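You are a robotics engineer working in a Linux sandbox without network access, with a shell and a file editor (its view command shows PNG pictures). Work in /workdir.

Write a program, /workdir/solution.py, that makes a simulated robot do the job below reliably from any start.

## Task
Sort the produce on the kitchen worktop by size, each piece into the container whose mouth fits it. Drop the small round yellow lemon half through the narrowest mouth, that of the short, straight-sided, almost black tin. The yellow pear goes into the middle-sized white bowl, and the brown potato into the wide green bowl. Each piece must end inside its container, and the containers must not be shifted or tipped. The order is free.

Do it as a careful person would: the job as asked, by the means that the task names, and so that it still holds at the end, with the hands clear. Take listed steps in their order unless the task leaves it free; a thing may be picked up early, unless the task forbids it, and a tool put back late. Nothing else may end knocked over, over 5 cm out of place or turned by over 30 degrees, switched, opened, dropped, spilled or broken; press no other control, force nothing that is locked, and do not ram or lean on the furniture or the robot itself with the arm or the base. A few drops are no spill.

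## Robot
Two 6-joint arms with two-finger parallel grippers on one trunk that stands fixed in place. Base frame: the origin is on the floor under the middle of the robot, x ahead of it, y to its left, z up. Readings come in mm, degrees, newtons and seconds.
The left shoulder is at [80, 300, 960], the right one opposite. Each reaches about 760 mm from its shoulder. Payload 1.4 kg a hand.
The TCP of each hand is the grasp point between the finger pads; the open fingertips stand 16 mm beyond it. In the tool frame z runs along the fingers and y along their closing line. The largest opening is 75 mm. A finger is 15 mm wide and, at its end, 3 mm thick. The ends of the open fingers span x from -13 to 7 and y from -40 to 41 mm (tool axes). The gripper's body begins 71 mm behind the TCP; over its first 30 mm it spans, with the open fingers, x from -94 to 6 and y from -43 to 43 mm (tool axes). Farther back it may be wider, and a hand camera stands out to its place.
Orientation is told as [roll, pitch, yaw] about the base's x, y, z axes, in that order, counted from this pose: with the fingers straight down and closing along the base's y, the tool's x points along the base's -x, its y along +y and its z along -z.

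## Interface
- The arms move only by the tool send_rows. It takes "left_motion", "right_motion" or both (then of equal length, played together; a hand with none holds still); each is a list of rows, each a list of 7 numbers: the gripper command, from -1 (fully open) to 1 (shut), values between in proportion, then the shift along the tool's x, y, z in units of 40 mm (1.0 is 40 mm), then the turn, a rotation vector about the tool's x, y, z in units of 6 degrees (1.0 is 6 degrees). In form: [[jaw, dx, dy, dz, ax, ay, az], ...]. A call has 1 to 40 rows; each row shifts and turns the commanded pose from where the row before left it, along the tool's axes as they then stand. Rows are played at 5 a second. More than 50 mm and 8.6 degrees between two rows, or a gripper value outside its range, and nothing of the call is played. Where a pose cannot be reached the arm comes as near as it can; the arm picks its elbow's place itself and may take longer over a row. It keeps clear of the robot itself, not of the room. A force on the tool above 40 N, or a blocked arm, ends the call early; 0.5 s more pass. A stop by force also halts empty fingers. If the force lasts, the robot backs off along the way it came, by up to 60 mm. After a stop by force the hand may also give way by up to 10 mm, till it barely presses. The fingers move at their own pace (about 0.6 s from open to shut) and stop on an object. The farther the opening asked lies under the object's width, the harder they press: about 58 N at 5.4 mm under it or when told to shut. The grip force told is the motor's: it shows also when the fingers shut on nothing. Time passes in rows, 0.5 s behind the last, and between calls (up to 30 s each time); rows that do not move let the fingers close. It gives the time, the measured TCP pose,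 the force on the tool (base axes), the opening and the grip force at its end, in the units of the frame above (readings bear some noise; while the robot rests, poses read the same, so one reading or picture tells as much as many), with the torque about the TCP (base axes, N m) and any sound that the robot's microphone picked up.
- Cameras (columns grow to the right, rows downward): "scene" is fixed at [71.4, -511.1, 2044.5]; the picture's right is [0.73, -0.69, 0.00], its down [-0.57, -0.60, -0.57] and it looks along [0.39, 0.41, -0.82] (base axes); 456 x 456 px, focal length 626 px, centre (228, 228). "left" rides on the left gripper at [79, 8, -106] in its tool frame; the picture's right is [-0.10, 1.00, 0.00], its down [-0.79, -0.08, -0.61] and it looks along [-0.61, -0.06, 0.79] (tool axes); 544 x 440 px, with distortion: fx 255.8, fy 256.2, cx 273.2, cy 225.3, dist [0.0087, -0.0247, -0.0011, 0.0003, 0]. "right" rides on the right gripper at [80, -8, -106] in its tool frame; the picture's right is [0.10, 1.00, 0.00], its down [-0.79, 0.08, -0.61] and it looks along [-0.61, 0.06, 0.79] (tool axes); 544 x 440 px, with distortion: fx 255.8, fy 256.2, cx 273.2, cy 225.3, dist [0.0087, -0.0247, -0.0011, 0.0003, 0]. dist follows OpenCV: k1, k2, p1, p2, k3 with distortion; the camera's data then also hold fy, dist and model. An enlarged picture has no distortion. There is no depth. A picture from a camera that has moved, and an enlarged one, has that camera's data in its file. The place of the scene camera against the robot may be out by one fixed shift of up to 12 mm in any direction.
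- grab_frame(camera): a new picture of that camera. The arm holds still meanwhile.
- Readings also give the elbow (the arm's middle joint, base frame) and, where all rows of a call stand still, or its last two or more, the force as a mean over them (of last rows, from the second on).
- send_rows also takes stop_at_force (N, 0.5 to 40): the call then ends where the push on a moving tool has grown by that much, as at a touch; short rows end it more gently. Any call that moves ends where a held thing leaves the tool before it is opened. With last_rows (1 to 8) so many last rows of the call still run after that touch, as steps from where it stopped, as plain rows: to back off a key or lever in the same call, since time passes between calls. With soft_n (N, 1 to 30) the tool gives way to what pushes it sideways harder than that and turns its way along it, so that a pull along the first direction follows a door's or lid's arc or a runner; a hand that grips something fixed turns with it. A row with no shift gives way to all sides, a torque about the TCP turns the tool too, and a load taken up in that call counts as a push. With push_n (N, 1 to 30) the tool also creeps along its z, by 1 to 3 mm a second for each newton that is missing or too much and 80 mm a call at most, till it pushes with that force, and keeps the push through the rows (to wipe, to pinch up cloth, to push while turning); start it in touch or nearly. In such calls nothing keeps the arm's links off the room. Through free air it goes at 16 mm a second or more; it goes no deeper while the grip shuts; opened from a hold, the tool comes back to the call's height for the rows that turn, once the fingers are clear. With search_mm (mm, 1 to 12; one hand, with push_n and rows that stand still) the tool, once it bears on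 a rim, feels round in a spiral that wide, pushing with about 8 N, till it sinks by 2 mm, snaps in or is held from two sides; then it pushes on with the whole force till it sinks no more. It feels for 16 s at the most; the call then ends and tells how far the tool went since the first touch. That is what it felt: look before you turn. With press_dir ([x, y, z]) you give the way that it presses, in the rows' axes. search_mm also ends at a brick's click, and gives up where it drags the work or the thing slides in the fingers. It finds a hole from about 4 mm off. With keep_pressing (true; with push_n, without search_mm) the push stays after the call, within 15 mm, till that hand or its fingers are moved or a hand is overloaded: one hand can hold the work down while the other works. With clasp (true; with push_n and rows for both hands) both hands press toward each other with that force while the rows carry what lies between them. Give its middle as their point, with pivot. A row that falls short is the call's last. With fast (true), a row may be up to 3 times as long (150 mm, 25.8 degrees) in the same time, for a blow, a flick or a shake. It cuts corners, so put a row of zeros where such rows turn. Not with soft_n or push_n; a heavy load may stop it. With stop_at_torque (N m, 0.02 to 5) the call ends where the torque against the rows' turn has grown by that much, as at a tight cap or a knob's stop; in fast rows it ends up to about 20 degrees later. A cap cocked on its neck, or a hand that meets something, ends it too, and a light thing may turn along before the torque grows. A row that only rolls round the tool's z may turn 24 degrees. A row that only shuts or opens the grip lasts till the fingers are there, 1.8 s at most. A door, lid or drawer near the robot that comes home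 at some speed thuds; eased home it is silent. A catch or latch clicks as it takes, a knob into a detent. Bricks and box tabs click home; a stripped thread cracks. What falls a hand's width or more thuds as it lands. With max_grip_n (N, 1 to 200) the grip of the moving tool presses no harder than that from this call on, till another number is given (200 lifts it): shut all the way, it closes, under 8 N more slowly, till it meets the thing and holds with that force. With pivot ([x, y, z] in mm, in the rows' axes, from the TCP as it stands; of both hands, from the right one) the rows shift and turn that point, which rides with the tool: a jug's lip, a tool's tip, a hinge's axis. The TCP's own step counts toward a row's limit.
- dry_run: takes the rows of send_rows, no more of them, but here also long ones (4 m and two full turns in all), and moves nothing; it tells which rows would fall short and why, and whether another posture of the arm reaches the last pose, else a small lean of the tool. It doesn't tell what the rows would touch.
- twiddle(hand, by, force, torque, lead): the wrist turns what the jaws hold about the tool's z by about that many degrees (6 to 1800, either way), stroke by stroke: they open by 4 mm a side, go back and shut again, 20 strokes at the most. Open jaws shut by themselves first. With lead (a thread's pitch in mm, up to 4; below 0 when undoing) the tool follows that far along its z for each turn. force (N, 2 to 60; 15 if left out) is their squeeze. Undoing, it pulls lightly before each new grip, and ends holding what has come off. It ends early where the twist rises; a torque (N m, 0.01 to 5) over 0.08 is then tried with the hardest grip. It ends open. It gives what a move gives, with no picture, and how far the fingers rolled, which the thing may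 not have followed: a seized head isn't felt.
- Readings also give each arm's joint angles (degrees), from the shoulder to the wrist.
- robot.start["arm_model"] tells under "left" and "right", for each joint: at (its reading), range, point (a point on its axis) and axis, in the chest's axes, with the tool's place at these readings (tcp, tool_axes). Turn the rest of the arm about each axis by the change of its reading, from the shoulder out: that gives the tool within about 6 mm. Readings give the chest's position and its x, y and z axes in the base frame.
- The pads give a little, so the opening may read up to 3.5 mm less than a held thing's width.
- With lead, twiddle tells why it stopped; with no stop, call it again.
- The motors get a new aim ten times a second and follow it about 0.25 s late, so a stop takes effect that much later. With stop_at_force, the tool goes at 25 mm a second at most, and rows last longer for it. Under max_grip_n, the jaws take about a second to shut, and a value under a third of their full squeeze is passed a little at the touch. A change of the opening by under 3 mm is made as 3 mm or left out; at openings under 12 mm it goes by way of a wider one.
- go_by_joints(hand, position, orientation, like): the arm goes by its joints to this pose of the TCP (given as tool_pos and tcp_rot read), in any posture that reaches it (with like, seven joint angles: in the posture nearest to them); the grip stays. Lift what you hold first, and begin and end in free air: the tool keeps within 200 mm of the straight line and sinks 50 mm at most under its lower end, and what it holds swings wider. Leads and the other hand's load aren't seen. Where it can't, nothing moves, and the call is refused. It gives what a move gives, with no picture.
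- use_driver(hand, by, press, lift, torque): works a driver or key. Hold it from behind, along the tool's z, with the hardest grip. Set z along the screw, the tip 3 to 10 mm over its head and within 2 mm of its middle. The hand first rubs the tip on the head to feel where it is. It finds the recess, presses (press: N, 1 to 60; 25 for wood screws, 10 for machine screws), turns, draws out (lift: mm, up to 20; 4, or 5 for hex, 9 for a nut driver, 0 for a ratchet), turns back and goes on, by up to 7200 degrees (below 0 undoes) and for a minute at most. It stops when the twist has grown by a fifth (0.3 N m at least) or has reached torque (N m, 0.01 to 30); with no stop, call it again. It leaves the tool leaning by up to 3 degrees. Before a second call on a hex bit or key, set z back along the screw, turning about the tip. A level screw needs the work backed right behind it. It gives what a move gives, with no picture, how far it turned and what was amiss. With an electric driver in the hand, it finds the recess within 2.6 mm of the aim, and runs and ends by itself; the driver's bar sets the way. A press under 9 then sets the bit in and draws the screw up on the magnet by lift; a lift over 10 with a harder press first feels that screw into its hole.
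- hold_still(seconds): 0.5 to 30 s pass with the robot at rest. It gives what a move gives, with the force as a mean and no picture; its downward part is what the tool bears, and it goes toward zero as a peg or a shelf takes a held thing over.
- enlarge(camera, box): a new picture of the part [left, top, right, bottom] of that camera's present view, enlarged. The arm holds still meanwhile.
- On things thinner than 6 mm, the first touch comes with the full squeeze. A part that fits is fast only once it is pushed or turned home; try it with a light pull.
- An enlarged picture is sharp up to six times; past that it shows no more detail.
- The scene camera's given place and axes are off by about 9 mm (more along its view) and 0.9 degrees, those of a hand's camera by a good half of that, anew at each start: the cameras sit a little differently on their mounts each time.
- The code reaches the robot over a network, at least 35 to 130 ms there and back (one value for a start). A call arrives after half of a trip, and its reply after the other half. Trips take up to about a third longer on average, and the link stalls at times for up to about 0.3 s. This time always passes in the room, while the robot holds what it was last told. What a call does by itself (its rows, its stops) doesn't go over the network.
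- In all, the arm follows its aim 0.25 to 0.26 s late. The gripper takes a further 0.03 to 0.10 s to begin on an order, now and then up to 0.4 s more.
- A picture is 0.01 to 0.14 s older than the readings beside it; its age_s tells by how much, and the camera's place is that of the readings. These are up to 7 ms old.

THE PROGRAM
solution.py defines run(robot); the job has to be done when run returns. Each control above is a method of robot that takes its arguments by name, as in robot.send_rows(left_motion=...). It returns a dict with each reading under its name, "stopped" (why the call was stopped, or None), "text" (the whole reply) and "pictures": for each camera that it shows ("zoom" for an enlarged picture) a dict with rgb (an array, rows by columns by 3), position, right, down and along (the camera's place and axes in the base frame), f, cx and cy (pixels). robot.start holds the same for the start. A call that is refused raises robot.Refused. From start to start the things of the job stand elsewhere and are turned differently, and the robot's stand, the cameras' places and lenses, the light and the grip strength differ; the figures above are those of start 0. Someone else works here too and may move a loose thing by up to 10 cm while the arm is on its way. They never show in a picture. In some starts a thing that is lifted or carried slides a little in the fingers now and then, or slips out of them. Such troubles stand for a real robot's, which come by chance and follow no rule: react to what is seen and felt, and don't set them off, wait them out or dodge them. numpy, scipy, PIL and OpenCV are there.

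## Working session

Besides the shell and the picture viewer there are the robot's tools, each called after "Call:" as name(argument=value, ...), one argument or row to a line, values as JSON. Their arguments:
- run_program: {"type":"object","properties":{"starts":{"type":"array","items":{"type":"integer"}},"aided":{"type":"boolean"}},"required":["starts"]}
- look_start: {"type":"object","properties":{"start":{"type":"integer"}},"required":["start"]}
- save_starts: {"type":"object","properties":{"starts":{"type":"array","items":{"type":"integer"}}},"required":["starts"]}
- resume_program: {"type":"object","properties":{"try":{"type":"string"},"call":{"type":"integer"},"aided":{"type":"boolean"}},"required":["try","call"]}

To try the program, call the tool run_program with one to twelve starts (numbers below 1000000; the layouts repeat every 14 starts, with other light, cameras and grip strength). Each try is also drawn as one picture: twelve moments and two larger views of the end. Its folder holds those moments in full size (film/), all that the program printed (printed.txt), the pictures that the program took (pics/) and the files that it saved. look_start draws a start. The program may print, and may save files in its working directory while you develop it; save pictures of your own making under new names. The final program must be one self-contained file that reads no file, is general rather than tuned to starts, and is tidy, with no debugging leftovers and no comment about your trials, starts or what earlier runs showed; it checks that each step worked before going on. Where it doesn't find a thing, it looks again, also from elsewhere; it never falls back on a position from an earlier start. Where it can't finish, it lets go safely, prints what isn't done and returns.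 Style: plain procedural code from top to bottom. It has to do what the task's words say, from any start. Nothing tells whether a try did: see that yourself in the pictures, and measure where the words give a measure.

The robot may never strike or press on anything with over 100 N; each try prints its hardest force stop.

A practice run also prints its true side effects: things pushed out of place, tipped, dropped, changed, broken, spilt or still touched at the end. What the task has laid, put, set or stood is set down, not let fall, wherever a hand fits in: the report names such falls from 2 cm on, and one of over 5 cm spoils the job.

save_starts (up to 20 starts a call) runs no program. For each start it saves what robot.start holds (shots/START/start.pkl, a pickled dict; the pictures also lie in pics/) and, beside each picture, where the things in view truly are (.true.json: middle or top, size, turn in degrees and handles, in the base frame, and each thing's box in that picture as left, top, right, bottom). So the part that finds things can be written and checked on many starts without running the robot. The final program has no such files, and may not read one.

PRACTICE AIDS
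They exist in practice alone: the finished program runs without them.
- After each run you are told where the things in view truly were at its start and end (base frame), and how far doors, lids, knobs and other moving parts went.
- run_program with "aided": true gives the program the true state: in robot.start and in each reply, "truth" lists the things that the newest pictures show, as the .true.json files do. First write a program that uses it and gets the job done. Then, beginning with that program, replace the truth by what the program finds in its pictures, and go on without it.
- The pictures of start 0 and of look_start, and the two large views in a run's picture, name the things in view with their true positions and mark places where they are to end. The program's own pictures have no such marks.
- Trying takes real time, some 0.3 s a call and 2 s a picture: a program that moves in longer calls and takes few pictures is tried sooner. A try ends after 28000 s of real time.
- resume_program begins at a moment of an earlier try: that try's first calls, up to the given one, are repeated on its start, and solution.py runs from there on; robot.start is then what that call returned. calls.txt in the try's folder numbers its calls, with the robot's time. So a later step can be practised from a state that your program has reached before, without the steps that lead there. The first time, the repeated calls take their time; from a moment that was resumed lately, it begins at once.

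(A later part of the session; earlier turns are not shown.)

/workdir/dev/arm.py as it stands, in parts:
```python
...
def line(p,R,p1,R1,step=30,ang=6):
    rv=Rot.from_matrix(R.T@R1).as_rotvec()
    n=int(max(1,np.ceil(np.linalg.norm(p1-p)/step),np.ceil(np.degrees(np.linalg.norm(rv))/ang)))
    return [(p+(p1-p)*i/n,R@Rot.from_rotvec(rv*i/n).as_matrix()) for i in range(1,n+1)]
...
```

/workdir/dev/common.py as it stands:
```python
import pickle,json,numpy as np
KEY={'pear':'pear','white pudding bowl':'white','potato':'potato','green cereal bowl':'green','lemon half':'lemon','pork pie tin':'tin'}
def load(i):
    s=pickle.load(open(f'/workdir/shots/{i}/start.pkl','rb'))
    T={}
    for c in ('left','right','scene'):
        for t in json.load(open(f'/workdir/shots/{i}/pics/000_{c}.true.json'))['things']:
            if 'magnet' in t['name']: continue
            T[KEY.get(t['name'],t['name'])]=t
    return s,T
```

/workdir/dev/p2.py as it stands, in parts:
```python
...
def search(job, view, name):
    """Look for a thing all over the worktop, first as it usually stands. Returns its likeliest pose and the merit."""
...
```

Call:
run_program(
  starts=[2,3,4,5,7,9,10,11,12,13,19,23],
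  aided=true,
)

```text
start 2: the program ran to its end; ended at 185 s after 121 calls; force stops 0; side effects: none; picture: runs/017_start2/film.png
truly, at the start (base frame, mm): pear middle [604.0, 36.0, 969.0], turned 3.0 degrees; white pudding bowl middle [724.0, 31.0, 953.0], turned 3.0 degrees; potato middle [597.0, 175.0, 946.0], turned 3.0 degrees; green cereal bowl middle [706.0, 191.0, 951.0], turned 3.0 degrees; lemon half middle [611.0, -104.0, 936.0], turned 3.0 degrees; pork pie tin middle [730.0, -98.0, 950.0], turned 3.0 degrees; desert magnet middle [448.0, 266.0, 715.0], turned -87.0 degrees; harbour magnet middle [475.0, -291.0, 705.0], turned -87.0 degrees; highlands magnet middle [483.0, -458.0, 714.0], turned -87.0 degrees; castle magnet middle [479.0, -380.0, 661.0], turned -87.0 degrees; forest magnet middle [471.0, -213.0, 651.0], turned -87.0 degrees; glacier magnet middle [457.0, 81.0, 745.0], turned -87.0 degrees; zoo magnet middle [475.0, -291.0, 629.0], turned -87.0 degrees; vineyard magnet middle [441.0, 395.0, 642.0], turned -87.0 degrees; lakes magnet middle [487.0, -539.0, 745.0], turned -87.0 degrees; safari magnet middle [451.0, 204.0, 620.0], turned -87.0 degrees
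truly, at the end (base frame, mm): pear middle [726.0, 29.0, 975.0], turned 8.0 degrees; white pudding bowl middle [724.0, 31.0, 953.0], turned 3.0 degrees; potato middle [710.0, 191.0, 952.0], turned -9.0 degrees; green cereal bowl middle [708.0, 190.0, 951.0], turned 3.0 degrees; lemon half middle [658.0, -106.0, 956.0], turned -19.0 degrees; pork pie tin middle [730.0, -98.0, 950.0], turned 3.0 degrees; desert magnet middle [448.0, 266.0, 715.0], turned -87.0 degrees; harbour magnet middle [475.0, -291.0, 705.0], turned -87.0 degrees; small glass board middle [619.0, 537.0, 917.0], turned 3.0 degrees; glacier magnet middle [457.0, 81.0, 745.0], turned -87.0 degrees; highlands magnet middle [483.0, -458.0, 714.0], turned -87.0 degrees; large glass board middle [643.0, 47.0, 917.0], turned 3.0 degrees
in 2

start 3: the program ran to its end; ended at 112 s after 77 calls; force stops 0; side effects: none; picture: runs/017_start3/film.png
truly, at the start (base frame, mm): pear middle [622.0, -85.0, 969.0], turned -5.0 degrees; white pudding bowl middle [741.0, -105.0, 952.0], turned -5.0 degrees; potato middle [633.0, 54.0, 945.0], turned -5.0 degrees; green cereal bowl middle [744.0, 55.0, 950.0], turned -5.0 degrees; lemon half middle [611.0, -225.0, 935.0], turned -5.0 degrees; pork pie tin middle [730.0, -235.0, 949.0], turned -5.0 degrees; harbour magnet middle [452.0, -393.0, 704.0], turned -95.0 degrees; desert magnet middle [497.0, 163.0, 714.0], turned -95.0 degrees; forest magnet middle [458.0, -314.0, 650.0], turned -95.0 degrees; vineyard magnet middle [508.0, 293.0, 641.0], turned -95.0 degrees; zoo magnet middle [452.0, -393.0, 628.0], turned -95.0 degrees; castle magnet middle [444.0, -481.0, 660.0], turned -95.0 degrees; highlands magnet middle [438.0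, -559.0, 713.0], turned -95.0 degrees; glacier magnet middle [482.0, -22.0, 744.0], turned -95.0 degrees; fjord magnet middle [458.0, -314.0, 574.0], turned -95.0 degrees; small glass board middle [703.0, 410.0, 917.0], turned -5.0 degrees
truly, at the end (base frame, mm): pear middle [744.0, -105.0, 975.0], turned -13.0 degrees; white pudding bowl middle [741.0, -105.0, 952.0], turned -5.0 degrees; potato middle [739.0, 51.0, 953.0], turned -14.0 degrees; green cereal bowl middle [743.0, 55.0, 950.0], turned -6.0 degrees; lemon half middle [729.0, -237.0, 939.0], turned -9.0 degrees; pork pie tin middle [729.0, -235.0, 949.0], turned -5.0 degrees; harbour magnet middle [452.0, -393.0, 704.0], turned -95.0 degrees; small glass board middle [703.0, 410.0, 917.0], turned -5.0 degrees; large glass board middle [663.0, -79.0, 917.0], turned -5.0 degrees; desert magnet middle [497.0, 163.0, 714.0], turned -95.0 degrees
in 3

start 4: the program ran to its end; ended at 104 s after 64 calls; force stops 0; side effects: none; picture: runs/017_start4/film.png
truly, at the start (base frame, mm): pear middle [615.0, 15.0, 964.0], turned 6.0 degrees; white pudding bowl middle [736.0, 19.0, 947.0], turned 6.0 degrees; potato middle [600.0, 154.0, 941.0], turned 6.0 degrees; green cereal bowl middle [708.0, 177.0, 945.0], turned 6.0 degrees; lemon half middle [631.0, -124.0, 930.0], turned 6.0 degrees; pork pie tin middle [751.0, -110.0, 944.0], turned 6.0 degrees; desert magnet middle [445.0, 235.0, 709.0], turned -84.0 degrees; harbour magnet middle [508.0, -319.0, 699.0], turned -84.0 degrees; vineyard magnet middle [430.0, 364.0, 636.0], turned -84.0 degrees; forest magnet middle [499.0, -241.0, 645.0], turned -84.0 degrees; castle magnet middle [518.0, -407.0, 655.0], turned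 -84.0 degrees; zoo magnet middle [508.0, -319.0, 623.0], turned -84.0 degrees; highlands magnet middle [527.0, -485.0, 708.0], turned -84.0 degrees; glacier magnet middle [466.0, 51.0, 739.0], turned -84.0 degrees; small glass board middle [599.0, 517.0, 912.0], turned 6.0 degrees; safari magnet middle [452.0, 174.0, 614.0], turned -84.0 degrees
truly, at the end (base frame, mm): pear middle [735.0, 17.0, 970.0], turned 11.0 degrees; white pudding bowl middle [736.0, 19.0, 947.0], turned 7.0 degrees; potato middle [713.0, 178.0, 948.0], turned -5.0 degrees; green cereal bowl middle [708.0, 177.0, 945.0], turned 6.0 degrees; lemon half middle [752.0, -111.0, 934.0], turned 4.0 degrees; pork pie tin middle [751.0, -111.0, 944.0], turned 7.0 degrees; small glass board middle [599.0, 517.0, 912.0], turned 6.0 degrees; desert magnet middle [445.0, 235.0, 709.0], turned -84.0 degrees; harbour magnet middle [508.0, -319.0, 699.0], turned -84.0 degrees
in 3

start 5: the program ran to its end; ended at 100 s after 67 calls; force stops 0; side effects: none; picture: runs/017_start5/film.png
truly, at the start (base frame, mm): pear middle [615.0, -26.0, 962.0], turned -4.0 degrees; white pudding bowl middle [734.0, -44.0, 946.0], turned -4.0 degrees; potato middle [624.0, 114.0, 939.0], turned -4.0 degrees; green cereal bowl middle [734.0, 117.0, 943.0], turned -4.0 degrees; lemon half middle [606.0, -166.0, 929.0], turned -4.0 degrees; pork pie tin middle [726.0, -173.0, 943.0], turned -4.0 degrees; harbour magnet middle [450.0, -336.0, 697.0], turned -94.0 degrees; desert magnet middle [486.0, 221.0, 707.0], turned -94.0 degrees; forest magnet middle [455.0, -257.0, 643.0], turned -94.0 degrees; castle magnet middle [444.0, -424.0, 653.0], turned -94.0 degrees; zoo magnet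 middle [450.0, -336.0, 621.0], turned -94.0 degrees; highlands magnet middle [439.0, -502.0, 706.0], turned -94.0 degrees; vineyard magnet middle [494.0, 350.0, 634.0], turned -94.0 degrees; glacier magnet middle [474.0, 36.0, 737.0], turned -94.0 degrees; safari magnet middle [482.0, 159.0, 612.0], turned -94.0 degrees; lakes magnet middle [434.0, -583.0, 737.0], turned -94.0 degrees
truly, at the end (base frame, mm): pear middle [737.0, -43.0, 968.0], turned -15.0 degrees; white pudding bowl middle [734.0, -44.0, 946.0], turned -4.0 degrees; potato middle [733.0, 112.0, 945.0], turned -5.0 degrees; green cereal bowl middle [732.0, 117.0, 943.0], turned -1.0 degrees; lemon half middle [724.0, -175.0, 933.0], turned -9.0 degrees; pork pie tin middle [724.0, -174.0, 943.0], turned -3.0 degrees; harbour magnet middle [450.0, -336.0, 697.0], turned -94.0 degrees; desert magnet middle [486.0, 221.0, 707.0], turned -94.0 degrees; small glass board middle [687.0, 471.0, 910.0], turned -4.0 degrees; highlands magnet middle [439.0, -502.0, 706.0], turned -94.0 degrees
in 3

start 7: the program ran to its end; ended at 102 s after 66 calls; force stops 0; side effects: none; picture: runs/017_start7/film.png
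truly, at the start (base frame, mm): pear middle [422.0, -463.0, 965.0], turned -47.0 degrees; white pudding bowl middle [496.0, -558.0, 948.0], turned -47.0 degrees; potato middle [525.0, -368.0, 941.0], turned -47.0 degrees; green cereal bowl middle [607.0, -442.0, 946.0], turned -47.0 degrees; lemon half middle [319.0, -558.0, 931.0], turned -47.0 degrees; pork pie tin middle [400.0, -646.0, 945.0], turned -47.0 degrees; harbour magnet middle [88.0, -573.0, 700.0], turned -137.0 degrees; large glass board middle [456.0, -486.0, 913.0], turned -47.0 degrees; forest magnet middle [146.0, -520.0, 646.0], turned -137.0 degrees; highlands magnet middle [-34.0, -686.0, 709.0], turned -137.0 degrees; castle magnet middle [23.0, -633.0, 656.0], turned -137.0 degrees; zoo magnet middle [88.0, -573.0, 624.0], turned -137.0 degrees; glacier magnet middle [363.0, -321.0, 740.0], turned -137.0 degrees; lakes magnet middle [-94.0, -741.0, 740.0], turned -137.0 degrees; fjord magnet middle [146.0, -520.0, 570.0], turned -137.0 degrees; islands magnet middle [-37.0, -688.0, 634.0], turned -137.0 degrees
truly, at the end (base frame, mm): pear middle [492.0, -555.0, 971.0], turned -56.0 degrees; white pudding bowl middle [495.0, -557.0, 948.0], turned -47.0 degrees; potato middle [611.0, -443.0, 948.0], turned -11.0 degrees; green cereal bowl middle [607.0, -443.0, 946.0], turned -47.0 degrees; lemon half middle [400.0, -646.0, 935.0], turned -48.0 degrees; pork pie tin middle [400.0, -646.0, 945.0], turned -48.0 degrees; large glass board middle [456.0, -486.0, 913.0], turned -47.0 degrees; glacier magnet middle [363.0, -321.0, 740.0], turned -137.0 degrees; desert magnet middle [499.0, -196.0, 710.0], turned -137.0 degrees
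in 3

start 9: the program ran to its end; ended at 105 s after 67 calls; force stops 0; side effects: none; picture: runs/017_start9/film.png
truly, at the start (base frame, mm): pear middle [449.0, -448.0, 963.0], turned -47.0 degrees; white pudding bowl middle [523.0, -542.0, 947.0], turned -47.0 degrees; potato middle [551.0, -352.0, 940.0], turned -47.0 degrees; green cereal bowl middle [633.0, -426.0, 944.0], turned -47.0 degrees; lemon half middle [346.0, -543.0, 930.0], turned -47.0 degrees; pork pie tin middle [428.0, -631.0, 944.0], turned -47.0 degrees; harbour magnet middle [116.0, -560.0, 699.0], turned -137.0 degrees; forest magnet middle [173.0, -506.0, 645.0], turned -137.0 degrees; large glass board middle [483.0, -470.0, 911.0], turned -47.0 degrees; castle magnet middle [51.0, -620.0, 655.0], turned -137.0 degrees; zoo magnet middle [116.0, -560.0, 623.0], turned -137.0 degrees; fjord magnet middle [173.0, -506.0, 569.0], turned -137.0 degrees; moors magnet middle [53.0, -619.0, 579.0], turned -137.0 degrees; dunes magnet middle [114.0, -561.0, 546.0], turned -137.0 degrees; grey envelope middle [398.0, -913.0, 910.0], its own corners [[294.0, -979.0, 910.0], [388.0, -1035.0, 909.0], [502.0, -847.0, 909.0], [408.0, -790.0, 909.0]], 100% lying open
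truly, at the end (base frame, mm): pear middle [515.0, -536.0, 969.0], turned -54.0 degrees; white pudding bowl middle [522.0, -542.0, 947.0], turned -47.0 degrees; potato middle [634.0, -425.0, 946.0], turned -13.0 degrees; green cereal bowl middle [633.0, -426.0, 944.0], turned -47.0 degrees; lemon half middle [425.0, -632.0, 934.0], turned -55.0 degrees; pork pie tin middle [428.0, -631.0, 944.0], turned -47.0 degrees; large glass board middle [483.0, -470.0, 911.0], turned -47.0 degrees; glacier magnet middle [388.0, -306.0, 739.0], turned -137.0 degrees; desert magnet middle [524.0, -180.0, 709.0], turned -137.0 degrees
in 3

start 10: the program ran to its end; ended at 113 s after 69 calls; force stops 0; side effects: none; picture: runs/017_start10/film.png
truly, at the start (base frame, mm): pear middle [487.0, -386.0, 971.0], turned -41.0 degrees; white pudding bowl middle [584.0, -463.0, 955.0], turned -125.0 degrees; potato middle [578.0, -280.0, 948.0], turned -41.0 degrees; green cereal bowl middle [668.0, -344.0, 952.0], turned -41.0 degrees; lemon half middle [396.0, -492.0, 938.0], turned -41.0 degrees; pork pie tin middle [487.0, -571.0, 952.0], turned -41.0 degrees; harbour magnet middle [168.0, -535.0, 707.0], turned -131.0 degrees; highlands magnet middle [60.0, -661.0, 716.0], turned -131.0 degrees; castle magnet middle [111.0, -602.0, 663.0], turned -131.0 degrees; forest magnet middle [220.0, -475.0, 653.0], turned -131.0 degrees; zoo magnet middle [169.0, -535.0, 631.0], turned -131.0 degrees; islands magnet middle [58.0, -663.0, 641.0], turned -131.0 degrees; large glass board middle [524.0, -405.0, 919.0], turned -41.0 degrees; moors magnet middle [112.0, -600.0, 587.0], turned -131.0 degrees; fjord magnet middle [220.0, -475.0, 577.0], turned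 -131.0 degrees; dunes magnet middle [167.0, -536.0, 554.0], turned -131.0 degrees
truly, at the end (base frame, mm): pear middle [581.0, -462.0, 977.0], turned -46.0 degrees; white pudding bowl middle [583.0, -463.0, 955.0], turned -125.0 degrees; potato middle [666.0, -350.0, 954.0], turned -6.0 degrees; green cereal bowl middle [667.0, -346.0, 952.0], turned -40.0 degrees; lemon half middle [486.0, -572.0, 942.0], turned -62.0 degrees; pork pie tin middle [487.0, -572.0, 952.0], turned -40.0 degrees; large glass board middle [524.0, -405.0, 919.0], turned -41.0 degrees; glacier magnet middle [411.0, -252.0, 747.0], turned -131.0 degrees
in 3

start 11: the program ran to its end; ended at 104 s after 63 calls; force stops 0; side effects: none; picture: runs/017_start11/film.png
truly, at the start (base frame, mm): pear middle [493.0, -388.0, 968.0], turned -38.0 degrees; white pudding bowl middle [581.0, -470.0, 952.0], turned -38.0 degrees; potato middle [579.0, -278.0, 945.0], turned -38.0 degrees; green cereal bowl middle [672.0, -338.0, 950.0], turned -38.0 degrees; lemon half middle [406.0, -498.0, 935.0], turned -38.0 degrees; pork pie tin middle [501.0, -572.0, 949.0], turned -38.0 degrees; harbour magnet middle [181.0, -551.0, 704.0], turned -128.0 degrees; highlands magnet middle [79.0, -682.0, 713.0], turned -128.0 degrees; castle magnet middle [127.0, -621.0, 660.0], turned -128.0 degrees; forest magnet middle [230.0, -489.0, 650.0], turned -128.0 degrees; lakes magnet middle [28.0, -746.0, 744.0], turned -128.0 degrees; zoo magnet middle [181.0, -551.0, 628.0], turned -128.0 degrees; islands magnet middle [77.0, -685.0, 638.0], turned -128.0 degrees; large glass board middle [530.0, -405.0, 916.0], turned -38.0 degrees; alps magnet middle [27.0, -749.0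, 668.0], turned -128.0 degrees; moors magnet middle [128.0, -619.0, 584.0], turned -128.0 degrees
truly, at the end (base frame, mm): pear middle [575.0, -467.0, 974.0], turned -44.0 degrees; white pudding bowl middle [581.0, -470.0, 952.0], turned -38.0 degrees; potato middle [675.0, -337.0, 951.0], turned -3.0 degrees; green cereal bowl middle [672.0, -338.0, 950.0], turned -38.0 degrees; lemon half middle [501.0, -573.0, 939.0], turned -39.0 degrees; pork pie tin middle [500.0, -572.0, 949.0], turned -38.0 degrees; large glass board middle [530.0, -405.0, 916.0], turned -38.0 degrees; glacier magnet middle [411.0, -258.0, 744.0], turned -128.0 degrees
in 3

start 12: the program ran to its end; ended at 94 s after 60 calls; force stops 0; side effects: none; picture: runs/017_start12/film.png
truly, at the start (base frame, mm): pear middle [613.0, -9.0, 965.0], turned 2.0 degrees; white pudding bowl middle [733.0, -14.0, 949.0], turned 2.0 degrees; potato middle [607.0, 131.0, 942.0], turned 2.0 degrees; green cereal bowl middle [717.0, 145.0, 946.0], turned 2.0 degrees; lemon half middle [619.0, -149.0, 932.0], turned 2.0 degrees; pork pie tin middle [739.0, -144.0, 946.0], turned 2.0 degrees; desert magnet middle [459.0, 222.0, 710.0], turned -88.0 degrees; harbour magnet middle [481.0, -335.0, 700.0], turned -88.0 degrees; forest magnet middle [478.0, -256.0, 646.0], turned -88.0 degrees; vineyard magnet middle [453.0, 352.0, 637.0], turned -88.0 degrees; castle magnet middle [485.0, -423.0, 656.0], turned -88.0 degrees; zoo magnet middle [481.0, -335.0, 624.0], turned -88.0 degrees; highlands magnet middle [488.0, -501.0, 709.0], turned -88.0 degrees; glacier magnet middle [466.0, 37.0, 740.0], turned -88.0 degrees; small glass board middle [633.0, 492.0, 913.0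], turned 2.0 degrees; safari magnet middle [461.0, 161.0, 615.0], turned -88.0 degrees
truly, at the end (base frame, mm): pear middle [726.0, -16.0, 971.0], turned 0.0 degrees; white pudding bowl middle [732.0, -15.0, 949.0], turned 2.0 degrees; potato middle [721.0, 149.0, 948.0], turned -14.0 degrees; green cereal bowl middle [719.0, 145.0, 946.0], turned 2.0 degrees; lemon half middle [738.0, -145.0, 936.0], turned 1.0 degrees; pork pie tin middle [738.0, -145.0, 946.0], turned 2.0 degrees; small glass board middle [633.0, 492.0, 913.0], turned 2.0 degrees; desert magnet middle [459.0, 222.0, 710.0], turned -88.0 degrees; harbour magnet middle [481.0, -335.0, 700.0], turned -88.0 degrees
in 3

start 13: the program ran to its end; ended at 118 s after 72 calls; force stops 0; side effects: none; picture: runs/017_start13/film.png
truly, at the start (base frame, mm): pear middle [457.0, -441.0, 970.0], turned -44.0 degrees; white pudding bowl middle [537.0, -531.0, 953.0], turned -44.0 degrees; potato middle [553.0, -340.0, 946.0], turned -44.0 degrees; green cereal bowl middle [640.0, -408.0, 951.0], turned -44.0 degrees; lemon half middle [360.0, -542.0, 936.0], turned -44.0 degrees; pork pie tin middle [447.0, -625.0, 950.0], turned -44.0 degrees; harbour magnet middle [131.0, -573.0, 705.0], turned -134.0 degrees; forest magnet middle [186.0, -516.0, 651.0], turned -134.0 degrees; highlands magnet middle [17.0, -694.0, 714.0], turned -134.0 degrees; castle magnet middle [70.0, -637.0, 661.0], turned -134.0 degrees; zoo magnet middle [131.0, -573.0, 629.0], turned -134.0 degrees; large glass board middle [493.0, -461.0, 918.0], turned -44.0 degrees; islands magnet middle [14.0, -696.0, 639.0], turned -134.0 degrees; glacier magnet middle [388.0, -304.0, 745.0], turned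 -134.0 degrees; fjord magnet middle [186.0, -516.0, 575.0], turned -134.0 degrees; moors magnet middle [72.0, -636.0, 585.0], turned -134.0 degrees
truly, at the end (base frame, mm): pear middle [532.0, -526.0, 976.0], turned -50.0 degrees; white pudding bowl middle [537.0, -531.0, 953.0], turned -44.0 degrees; potato middle [640.0, -406.0, 952.0], turned -11.0 degrees; green cereal bowl middle [639.0, -407.0, 951.0], turned -45.0 degrees; lemon half middle [445.0, -626.0, 940.0], turned -63.0 degrees; pork pie tin middle [447.0, -625.0, 950.0], turned -44.0 degrees; large glass board middle [493.0, -461.0, 918.0], turned -44.0 degrees; glacier magnet middle [388.0, -304.0, 745.0], turned -134.0 degrees
in 3

start 19: the program ran to its end; ended at 99 s after 60 calls; force stops 0; side effects: none; picture: runs/017_start19/film.png
truly, at the start (base frame, mm): pear middle [453.0, 417.0, 966.0], turned 41.0 degrees; white pudding bowl middle [550.0, 488.0, 949.0], turned 41.0 degrees; potato middle [361.0, 522.0, 942.0], turned 41.0 degrees; green cereal bowl middle [437.0, 602.0, 947.0], turned 41.0 degrees; lemon half middle [546.0, 311.0, 932.0], turned 41.0 degrees; pork pie tin middle [636.0, 391.0, 946.0], turned 41.0 degrees; desert magnet middle [188.0, 500.0, 711.0], turned -49.0 degrees; small glass board middle [153.0, 819.0, 914.0], turned 41.0 degrees; glacier magnet middle [310.0, 360.0, 741.0], turned -49.0 degrees; large glass board middle [477.0, 451.0, 914.0], turned 41.0 degrees; vineyard magnet middle [102.0, 597.0, 638.0], turned -49.0 degrees; safari magnet middle [228.0, 453.0, 616.0], turned -49.0 degrees; reef magnet middle [304.0, 367.0, 646.0], turned -49.0 degrees; lakes magnet middle [719.0, -106.0, 741.0], turned -49.0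 degrees; highlands magnet middle [666.0, -45.0, 710.0], turned -49.0 degrees; alps magnet middle [721.0, -108.0, 665.0], turned -49.0 degrees
truly, at the end (base frame, mm): pear middle [541.0, 484.0, 972.0], turned 43.0 degrees; white pudding bowl middle [550.0, 488.0, 949.0], turned 41.0 degrees; potato middle [439.0, 605.0, 949.0], turned 36.0 degrees; green cereal bowl middle [437.0, 602.0, 947.0], turned 41.0 degrees; lemon half middle [636.0, 390.0, 936.0], turned 45.0 degrees; pork pie tin middle [634.0, 390.0, 946.0], turned 41.0 degrees; large glass board middle [477.0, 451.0, 914.0], turned 41.0 degrees; glacier magnet middle [310.0, 360.0, 741.0], turned -49.0 degrees
in 3

start 23: the program ran to its end; ended at 98 s after 63 calls; force stops 0; side effects: none; picture: runs/017_start23/film.png
truly, at the start (base frame, mm): pear middle [634.0, 1.0, 974.0], turned -2.0 degrees; white pudding bowl middle [753.0, -14.0, 958.0], turned -2.0 degrees; potato middle [639.0, 141.0, 951.0], turned -2.0 degrees; green cereal bowl middle [749.0, 147.0, 955.0], turned -2.0 degrees; lemon half middle [629.0, -139.0, 941.0], turned -2.0 degrees; pork pie tin middle [749.0, -143.0, 955.0], turned -2.0 degrees; harbour magnet middle [478.0, -314.0, 710.0], turned -92.0 degrees; desert magnet middle [498.0, 243.0, 720.0], turned -92.0 degrees; castle magnet middle [474.0, -402.0, 666.0], turned -92.0 degrees; forest magnet middle [480.0, -235.0, 656.0], turned -92.0 degrees; highlands magnet middle [472.0, -481.0, 718.0], turned -92.0 degrees; zoo magnet middle [478.0, -314.0, 634.0], turned -92.0 degrees; vineyard magnet middle [502.0, 373.0, 647.0], turned -92.0 degrees; glacier magnet middle [491.0, 58.0, 750.0], turned -92.0 degrees; lakes magnet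 middle [469.0, -562.0, 750.0], turned -92.0 degrees; safari magnet middle [495.0, 182.0, 625.0], turned -92.0 degrees
truly, at the end (base frame, mm): pear middle [754.0, -13.0, 980.0], turned -11.0 degrees; white pudding bowl middle [753.0, -14.0, 958.0], turned -2.0 degrees; potato middle [745.0, 145.0, 957.0], turned -19.0 degrees; green cereal bowl middle [748.0, 147.0, 955.0], turned -2.0 degrees; lemon half middle [750.0, -141.0, 945.0], turned 0.0 degrees; pork pie tin middle [747.0, -144.0, 955.0], turned -2.0 degrees; harbour magnet middle [478.0, -314.0, 710.0], turned -92.0 degrees; desert magnet middle [498.0, 243.0, 720.0], turned -92.0 degrees; highlands magnet middle [472.0, -481.0, 718.0], turned -92.0 degrees
in 3
```

```bash
cd /workdir && python3 dev/summ.py 017; grep -n -v "err \[\|COLOUR_INSIDE 0$" runs/017_start2/out.txt | cut -c1-170 | sed -n '36,85p'
```

```text
017_start2 calls 121 slips 1 noappr 0 nograsp 0 norel 0 stops 0 reach 0 shift 0 0 2 in 2/6/0 72/-8/65 2/6/0 col [0.68, 0.04, 0.04, 0.04, 0.04, 0.94, 0.04, 0.03, 0.03, 0.04, 0.04, 0.04, 0.04, 0.04] fall ['32', '16'] 
017_start3 calls 77 slips 0 noappr 1 nograsp 0 norel 0 stops 0 reach 0 shift 0 1 1 in 3/6/0 2/4/0 5/1/8 col [0.6, 1.0, 0.95] fall ['30', '48', '22'] 
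017_start4 calls 64 slips 0 noappr 0 nograsp 0 norel 0 stops 0 reach 0 shift 0 1 0 in 2/6/0 1/4/0 5/5/3 col [0.67, 1.0, 0.92] fall ['32', '48', '9'] 
017_start5 calls 67 slips 0 noappr 1 nograsp 0 norel 0 stops 0 reach 0 shift 0 2 2 in 3/6/0 1/4/0 5/6/0 col [0.66, 0.9, 0.97] fall ['29', '47', '16'] 
017_start7 calls 66 slips 0 noappr 0 nograsp 0 norel 0 stops 0 reach 0 shift 1 0 1 in 3/6/0 0/4/0 4/5/2 col [0.31, 0.38, 0.99, 0.95] fall ['11', '47', '8'] 
017_start9 calls 67 slips 0 noappr 1 nograsp 0 norel 0 stops 0 reach 0 shift 1 0 0 in 9/6/0 3/4/0 1/6/0 col [0.72, 0.5, 0.86] fall ['11', '48', '12'] 
017_start10 calls 69 slips 0 noappr 1 nograsp 0 norel 0 stops 0 reach 0 shift 1 1 2 in 2/6/0 1/4/0 4/0/7 col [0.68, 1.0, 0.97] fall ['16', '42', '9'] 
017_start11 calls 63 slips 0 noappr 0 nograsp 0 norel 0 stops 0 reach 0 shift 0 1 0 in 6/6/0 1/4/0 3/6/0 col [0.61, 1.0, 0.95] fall ['17', '42', '12'] 
017_start12 calls 60 slips 0 noappr 0 nograsp 0 norel 0 stops 0 reach 0 shift 1 1 2 in 6/6/0 0/4/0 4/6/0 col [0.66, 1.0, 0.94] fall ['32', '47', '15'] 
017_start13 calls 72 slips 0 noappr 1 nograsp 0 norel 0 stops 0 reach 2 shift 0 0 1 in 7/6/0 2/4/0 1/6/0 col [0.75, 1.0, 0.94] fall ['18', '50', '10'] 
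017_start19 calls 60 slips 0 noappr 0 nograsp 0 norel 0 stops 0 reach 0 shift 0 2 0 in 9/6/0 2/4/0 3/6/1 col [0.62, 1.0, 0.94] fall ['14', '48', '4'] 
017_start23 calls 63 slips 0 noappr 0 nograsp 0 norel 0 stops 0 reach 0 shift 0 2 1 in 1/6/0 4/4/0 3/3/3 col [0.64, 0.98, 0.97] fall ['44', '48', '21'] 
47:  #19 t30 l n11 at [716.7  40.4 983.9] tilt 72 F [ 8 -3  0] w 63.8 15  
49:LOWER_INTO_CONTAINER True
50:  #20 t32 l n4 at [720.4  39.4 992.5] tilt 74 F [ 8 -2 -1] w 73.6 0  
51:  #21 t34 l n10 at [ 694.1   50.6 1064.8] tilt 73 F [ 1  0 -3] w 73.6 0  
53:  #22 t38 l n17 at [ 318.5  299.3 1087.4] tilt 31 F [2 0 3] w 73.6 0  
55:COLOUR_INSIDE 0.67550987
56:LOOK 8 scene z911.2 [9.7, 4.5, -8.4, -0.3, 0.2, -0.3]  gre 0.91/0.3[0,8,-10] whi 0.97/1.0[0,9,-9] tin 0.80/0.4[1,9,-9]
57:GRASP lemon half ('right', 20, 'tilt 48', array([-0.44, -0.16,  0.88])) 0.0s
58:  #24 t41 r n11 at [ 548.4 -120.9 1042.5] tilt 48 F [-6 -2 -2] w 75.0 0  
60:LOOK 9 right z914.8 [3.3, 2.6, 3.3, 0.9, 1.1, 2.2]  gre 0.78/0.8[0,6,-6] lem 0.94/1.0[1,5,-5] whi 0.71/0.8[0,7,-5] tin 0.88/1.0[2,6,-5] pot 0.94/0.9[0,4,-5]
61:  #26 t43 r n6 at [ 579.8 -110.2  984.6] tilt 48 F [1 1 1] w 75.0 0  
63:LOOK 10 right z915.0 [3.7, 5.8, 4.0, 1.1, 1.3, 2.2]  gre 0.70/0.8[1,5,-6] lem 0.98/1.0[1,4,-5] whi 0.73/0.8[1,6,-5] tin 0.95/0.6[2,5,-5] pot 0.92/0.7[1,3,-4]
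64:  #28 t46 r n7 at [ 595.9 -105.1  948.3] tilt 47 F [-6 -1 -2] w 75.0 0  
66:   search green bowl was [0.61 0.72] 0.82 (array([716., 213., 914.]), np.float64(1.0))
67:LOOK 11 right z915.0 [4.1, 6.3, 4.5, 1.0, 1.4, 2.4]  gre 0.88/0.7[9,18,-6] lem 0.98/1.0[2,4,-5] whi 0.86/0.5[1,6,-5] tin 0.95/0.3[2,5,-5] pot 0.91/0.5[2,3,-4]
68:  #30 t48 r n4 at [ 606.3 -102.3  932.1] tilt 48 F [-6 -2  0] w 75.0 0  
70:LOOK 12 right z915.0 [4.2, 6.3, 4.6, 0.9, 1.5, 2.4]  gre 0.83/0.7[9,18,-6] lem 0.95/1.0[1,4,-5] whi 0.74/0.2[1,6,-5] tin 1.00/0.3[3,5,-5] pot 0.93/0.5[2,3,-4]
71:APPROACH True
72:  #32 t50 r n4 at [ 607.2 -102.6  932.4] tilt 48 F [-3  0  0] w 59.1 14  
73:  #33 t53 r n9 at [ 606.6 -102.1 1006.7] tilt 48 F [-8 -4 -4] w 56.6 14  
75:LOOK 13 right z914.9 [3.9, 5.7, 4.6, 1.0, 1.2, 2.5]  gre 0.88/0.8[6,13,-6] whi 0.76/0.6[2,6,-5] tin 0.97/0.7[2,5,-5] pot 0.89/0.5[2,4,-4]
76:HOLD True [ 6.7  0.3 22.4]
77:PICK_UP True
78:RELEASE ('fall 46 cost 55 tilt 72', array([715.5, -98.9, 992.7])) 0.3s
79:  #35 t56 r n8 at [ 686.4 -100.  1015.3] tilt 67 F [-3 -1 -2] w 45.1 0 stopped in row 7 (right hand): the held thing left the tool; the commanded pose is now the measu
81:LOWER_INTO_CONTAINER False
82:  #36 t57 r n4 at [ 685.8  -99.3 1014.4] tilt 67 F [4 2 0] w 55.2 0  
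83:  #37 t60 r n10 at [ 656.8 -108.6 1095.3] tilt 67 F [ 0  1 -2] w 55.2 0  
85:  #38 t63 r n14 at [ 317.4 -299.9 1094.4] tilt 31 F [-1  1 -2] w 55.2 0  
87:COLOUR_INSIDE 0.041521076
88:   search lemon half was [0 0] 0.6 (array([673., -95., 945.]), np.float64(-1.0))
89:LOOK 14 scene z914.9 [10.4, 4.4, -12.6, -0.2, 0.2, -0.2]  whi 0.92/0.4[1,6,-5] tin 0.78/1.0[3,5,-5]
90:COLOUR_INSIDE 0.0032394854
91:   search tin was [0.65 1.  ] 0.69 (array([731., -93., 917.]), np.float64(1.0))
92:   search lemon half was [0 0] 0.6 (array([680., -87., 917.]), np.float64(1.0))
93:LOOK 15 scene z914.8 [11.3, 5.3, -12.8, -0.1, 0.2, -0.1]  gre 0.89/1.0[2,6,-6] whi 0.97/1.0[2,6,-5] tin 0.65/1.0[2,5,-5] pot 0.96/1.0[2,4,-4]
94:COLOUR_INSIDE 0.0021495603
95:   search lemon half was [0 0] 0.72 (array([679., -87., 919.]), np.float64(1.0))
96:LOOK 16 scene z914.8 [11.5, 5.4, -12.6, -0.1, 0.2, -0.1]  gre 0.88/1.0[3,6,-6] whi 0.97/1.0[2,6,-5] tin 0.81/0.8[2,5,-5] pot 0.96/1.0[2,4,-4] lem 0.71/1.0[22,21,-25]
97:GRASP lemon half ('right', -1, 'tilt 48', array([-0.47,  0.01,  0.88])) 0.1s
98:  #42 t68 r n14 at [ 611.6  -84.4 1051.7] tilt 48 F [5 3 3] w 75.0 0  
100:   search lemon half was [0.12 1.  ] 0.59 (array([669., -94., 949.]), np.float64(-1.0))
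101:LOOK 17 right z914.8 [2.6, 6.0, 4.2, 1.6, 1.1, 2.1]  gre 0.87/0.4[3,6,-6] whi 0.71/0.9[2,6,-5] tin 0.74/0.7[2,6,-5] lem 0.12/1.0[22,21,-25]
102:PICK_UP False
103:  #44 t72 r n14 at [ 316.  -300.2 1092.9] tilt 30 F [1 0 2] w 75.0 0  
105:COLOUR_INSIDE 0.0373399
106:   search lemon half was [0 0] 0.63 (array([680., -84., 913.]), np.float64(1.0))
107:LOOK 18 scene z914.8 [11.8, 5.2, -12.2, -0.1, 0.2, -0.1]  whi 0.87/0.5[2,6,-5] tin 0.78/1.0[3,6,-5]
108:COLOUR_INSIDE 0.0035496745
109:   search lemon half was [0 0] 0.61 (array([673., -96., 947.]), np.float64(-1.0))
```

View /workdir/runs/017_start2/film.png

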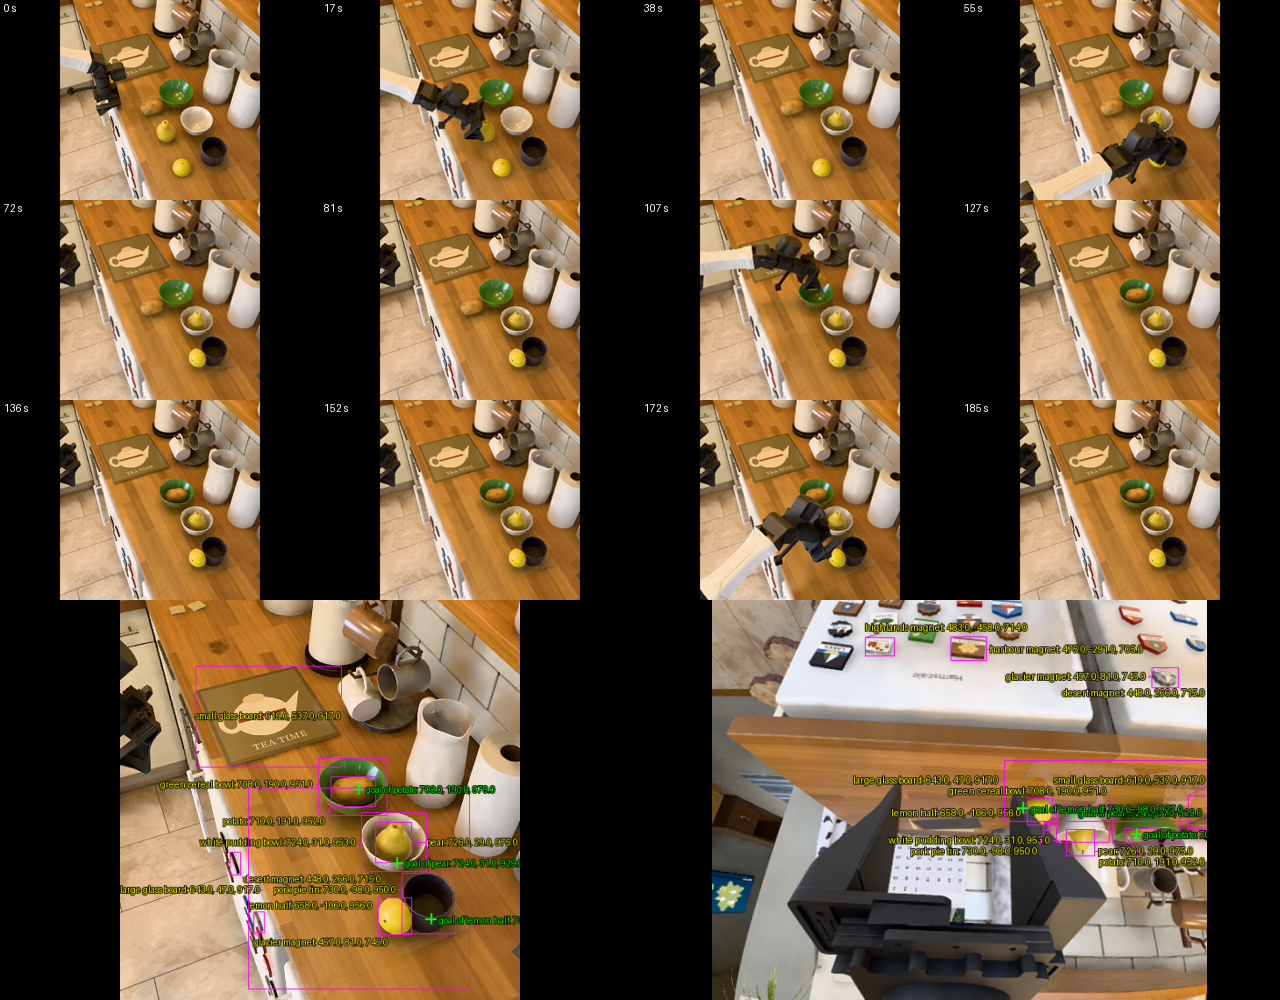

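```bash
cd /workdir && cat > dev/holds.py <<'E'
import sys,glob,re
for d in sorted(sum((glob.glob(f'/workdir/runs/{a}*') for a in sys.argv[2:]),[]),key=lambda d:(d[:17],int(d.split('start')[1]))):
    o=''; cur=''
    for l in open(d+'/out.txt'):
        if l.startswith('GRASP'): cur=l.split()[1][:3]
        if cur not in sys.argv[1]: continue
        if l.startswith('APPROACH True'): o+=' | '+cur
        m=re.search(r' w (\S+) (\d+) ',l)
        if m and int(m[2])>5: o+=' '+m[1]
        if 'left the tool' in l: o+=' SLIP'
        if l.startswith('HOLD'): v=[float(x) for x in l[l.index('[')+1:l.index(']')].split()]; o+='(%d,%d)'%(round(v[0]),round(v[2]))
    print(d[14:].replace('_start',' '),o)
E
python3 dev/holds.py pea,lem,pot 016 017
```

```text
016 0  | pea 62.3 62.1(-1,5) 62.1(-3,6) 62.1 62.1 | lem 56.6 56.6(11,17) 56.6(9,19) 56.4 | pot 65.3 65.3(6,6) 65.3(6,7) 65.3
016 1  | pea 62.7 62.7(-2,4) 62.7(-3,5) 62.7 62.7 62.7 | lem 58.9 58.8(6,19) 58.8(5,20) 58.8 58.8 58.8 | pot 64.9 64.9(2,8) 64.9(3,7) 64.9
016 6  | lem 57.0 57.0(9,18) 57.0(8,19) 57.0 57.0 | pot 65.5 65.5(4,6) 65.5(4,7) 65.5 | pea 61.5 61.5(2,5) 61.5(0,6) 61.5
016 8  | pea 62.3 62.3(0,6) 62.3(-1,8) 62.3 | lem 58.3 58.3(9,18) 58.3(8,19) 58.3 58.3 | pot 65.2 65.3(8,5) 65.3(8,4) 65.3 65.3 65.3 65.3 65.3
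017 2  | pea 63.8 63.8(0,6) 63.8(-1,7) 63.8 | lem 59.1 56.6(7,22) SLIP | pot 65.5 65.5(5,7) 65.5(4,8) 65.5
017 3  | pea 62.1 62.1(0,5) 62.1(-1,7) 62.1 62.1 62.1 62.1 | lem 59.5 59.5(7,18) 59.5(6,19) 59.5 59.5 | pot 65.3 65.3(3,8) 65.3(3,9) 65.3 65.3 65.3 65.3 65.3
017 4  | pea 63.7 64.0(2,6) 64.0(1,7) 64.0 64.0 64.0 | lem 58.3 58.3(6,20) 58.3(5,21) 58.3 58.3 | pot 65.3 65.6(11,7) 65.6(13,6) 65.6 65.6 65.6
017 5  | pea 61.9 61.9(3,7) 61.9(2,9) 61.9 61.9 | lem 57.3 57.3(8,18) 57.3(7,19) 57.3 | pot 65.1 65.1(5,6) 65.1(5,6) 65.1
017 7  | pea 61.9 61.6(-2,3) 61.6(-3,4) 61.6 61.6 61.6 | lem 59.1 58.8(8,18) 58.8(8,19) 58.8 58.8 | pot 65.1 65.1(2,4) 65.1(3,3) 65.1 65.1 65.1
017 9  | pea 62.0 61.7(-3,3) 61.1(-1,6) 61.1 | lem 58.9 58.6(6,20) 58.6(7,19) 58.6 | pot 64.5 64.5(-2,6) 64.5(-1,5) 64.5
017 10  | pea 61.6 61.6(-3,4) 61.6(-3,6) 61.6 | lem 59.3 59.3(7,18) 59.3(7,19) 59.3 59.3 59.3 | pot 64.7 64.7(3,6) 64.7(2,6) 64.7
017 11  | pea 62.6 62.4(-2,4) 62.4(-3,5) 62.4 | lem 59.2 59.0(6,20) 59.0(7,19) 58.8 58.8 | pot 65.3 65.3(3,8) 65.3(3,8) 65.3 65.3 65.3
017 12  | pea 61.8 61.8(1,8) 61.8(0,10) 61.8 | lem 59.2 59.2(7,18) 58.6(7,20) 58.6 58.6 | pot 65.1 65.1(9,6) 65.1(9,7) 65.1
017 13  | pea 62.1 62.1(-3,4) 62.1(-4,5) 62.1 62.1 62.1 | lem 58.6 58.9(7,20) 58.9(6,20) 58.9 58.9 | pot 65.0 65.0(1,6) 65.0(1,6) 65.0 65.0 65.0
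017 19  | pea 63.4 63.4(-2,3) 63.4(-2,4) 62.7 | lem 58.6 58.6(7,19) 58.6(5,21) 58.6 | pot 65.0 65.0(2,4) 65.0(4,2) 65.0
017 23  | pea 62.0 61.9(0,6) 61.9(-1,7) 61.9 61.9 | lem 58.9 58.7(8,17) 58.7(7,18) 58.7 | pot 65.3 65.3(6,6) 65.3(5,7) 65.3
```

```bash
cd /workdir && cat dev/e7.py | head -50; for s in 0 7 9; do grep -h "^RES\|^TRIAL\|^EXP" runs/015_start$s/out.txt | head -3; done; grep -c . runs/015_start7/out.txt; python3 -c "
import sys; sys.path.insert(0,'dev')
from common import *
s,T=load(0); print(T['lemon'],T['pear'])"
```

```text
def run(robot):
    global GRIP_FORCE
    job = new_job(robot)
    for hand in HANDS: calibrate_mount(job, hand, robot.start["pictures"][hand])
    take_in(job, "scene", robot.start["pictures"]["scene"])
    for hand in HANDS: raise_hand(job, hand)
    look_closely(job, list(job["stance"]), 120); survey(job, NAMES); piece='lemon half'
    plan=plan_grasp(job,piece); h=job['hand']=plan['hand']; rng=np.random.default_rng(int(robot.start['left_tool_pos'][2]*10+robot.start['right_tool_pos'][0]*10))
    travel(job,h,shifted(grasp_pose(job,piece,plan['axes']),130*plan['way'])); look(job,h); home=thing_pose(job,piece)[0]
    for k in range(36):
        tilt=rng.choice([25,40,50]); fwd=rng.choice([-12,-9,-6,-3,0,3,6]); dep=rng.choice([4,1,-3]); GRIP_FORCE=int(rng.choice([8,14]))
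        def G():
            c=thing_pose(job,piece)[0]; hd=bearing(h,c); R=tilted_into_reach(job,h,(c+UP*20,tool_axes(hd,tilt)))[1]
            return (c+fwd*level(hd)+dep*UP-R@[8.7,0,16],R)
        for j in range(3):
            move(job,h,[tilted_into_reach(job,h,shifted(G(),UP*45))],15); c=thing_pose(job,piece)[0]
            if piece in look(job,h)['seen'] and length(c-thing_pose(job,piece)[0])<10: break
        else: print('LOST'); return
        move(job,h,[shifted(G(),UP*25),G()],7); P=true_pose(job,h); tip=P[0]+P[1]@[8.7,0,16]-thing_pose(job,piece)[0]
        w0=set_opening(job,h,0); job['weight'][h]+=.6
        Q=tilted_into_reach(job,h,shifted(P,UP*25)); ok=move(job,h,[Q],8); w1=read_opening(job,h)
        ok2=ok and move(job,h,[shifted(Q,[-25,0,0]),Q,shifted(Q,[-15,0,20]),Q]*3,30); w2=read_opening(job,h)
        print('RESULT',round(np.degrees(np.arccos(-P[1][2,2]))),fwd,dep,GRIP_FORCE,round(tip@level(bearing(h,P[0])),1),round(tip[2],1),w0,w1,w2,int(ok)+int(ok2))
        if ok2: move(job,h,[shifted(P,(home-c)*[1,1,0]+UP*2)],8)
        job['weight'][h]=.1; set_opening(job,h,75); move(job,h,[tilted_into_reach(job,h,shifted(true_pose(job,h),UP*30))],15); job['weight'][h]=.1
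RESULT 50 -12 -3 8 -9.7 0.4 58.9 59.0 59.0 2
RESULT 50 -6 -3 8 -4.5 -0.7 59.5 59.7 59.7 2
RESULT 40 -3 1 8 -1.8 2.8 60.5 60.5 60.5 2
RESULT 50 0 1 8 1.0 0.3 61.2 61.2 61.2 2
RESULT 25 -3 1 8 -1.7 2.2 61.2 61.2 61.2 2
RESULT 25 -12 4 8 -11.0 3.6 59.1 59.1 59.1 2
RESULT 40 0 4 14 -0.2 3.7 58.0 41.2 41.2 0
RESULT 50 -3 1 14 -3.9 0.2 59.2 29.8 29.8 0
RESULT 40 -9 1 8 -8.9 0.6 58.0 53.6 38.8 1
602
{'name': 'lemon half', 'centre': [612.0, -157.0, 930.0], 'size': [65.0, 65.0, 32.0], 'yaw': 3.0, 'tilt': 0, 'foot_top_z': [914.0, 946.0], 'box': [294, 270, 325, 299]} {'name': 'pear', 'centre': [604.0, -17.0, 963.0], 'size': [70.0, 69.0, 99.0], 'yaw': 3.0, 'tilt': 0, 'foot_top_z': [914.0, 1013.0], 'box': [242, 217, 276, 254]}
```

```bash
cd /workdir && python3 - <<'E'
import numpy as np, cv2
im=np.full((520,1260,3),255,np.uint8)
for j,s in enumerate((0,7,9)):
    A=np.array([[float(x) for x in l.split()[1:]] for l in open(f'runs/015_start{s}/out.txt') if l.startswith('RESULT')])
    X=lambda u:int(420*j+250+u*14); Y=lambda w:int(20+(63-w)*40)
    for w in range(52,64): cv2.line(im,(420*j+30,Y(w)),(420*j+410,Y(w)),(225,225,225)); cv2.putText(im,str(w),(420*j+2,Y(w)+4),0,.4,(0,0,0))
    for u in range(-15,11,5): cv2.line(im,(X(u),10),(X(u),490),(225,225,225)); cv2.putText(im,str(u),(X(u)-8,510),0,.4,(0,0,0))
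    for a in A:
        c=(0,150,0) if a[9]==2 else (0,0,255) if a[9]==0 else (255,0,0)
        cv2.putText(im,'%d/%d%s'%(a[0],round(a[5]),'+' if a[3]>10 else ''),(X(a[4])-12,Y(a[6])),0,.38,c)
cv2.imwrite('dev/v.png',im)
E
```

```text
(no output)
```

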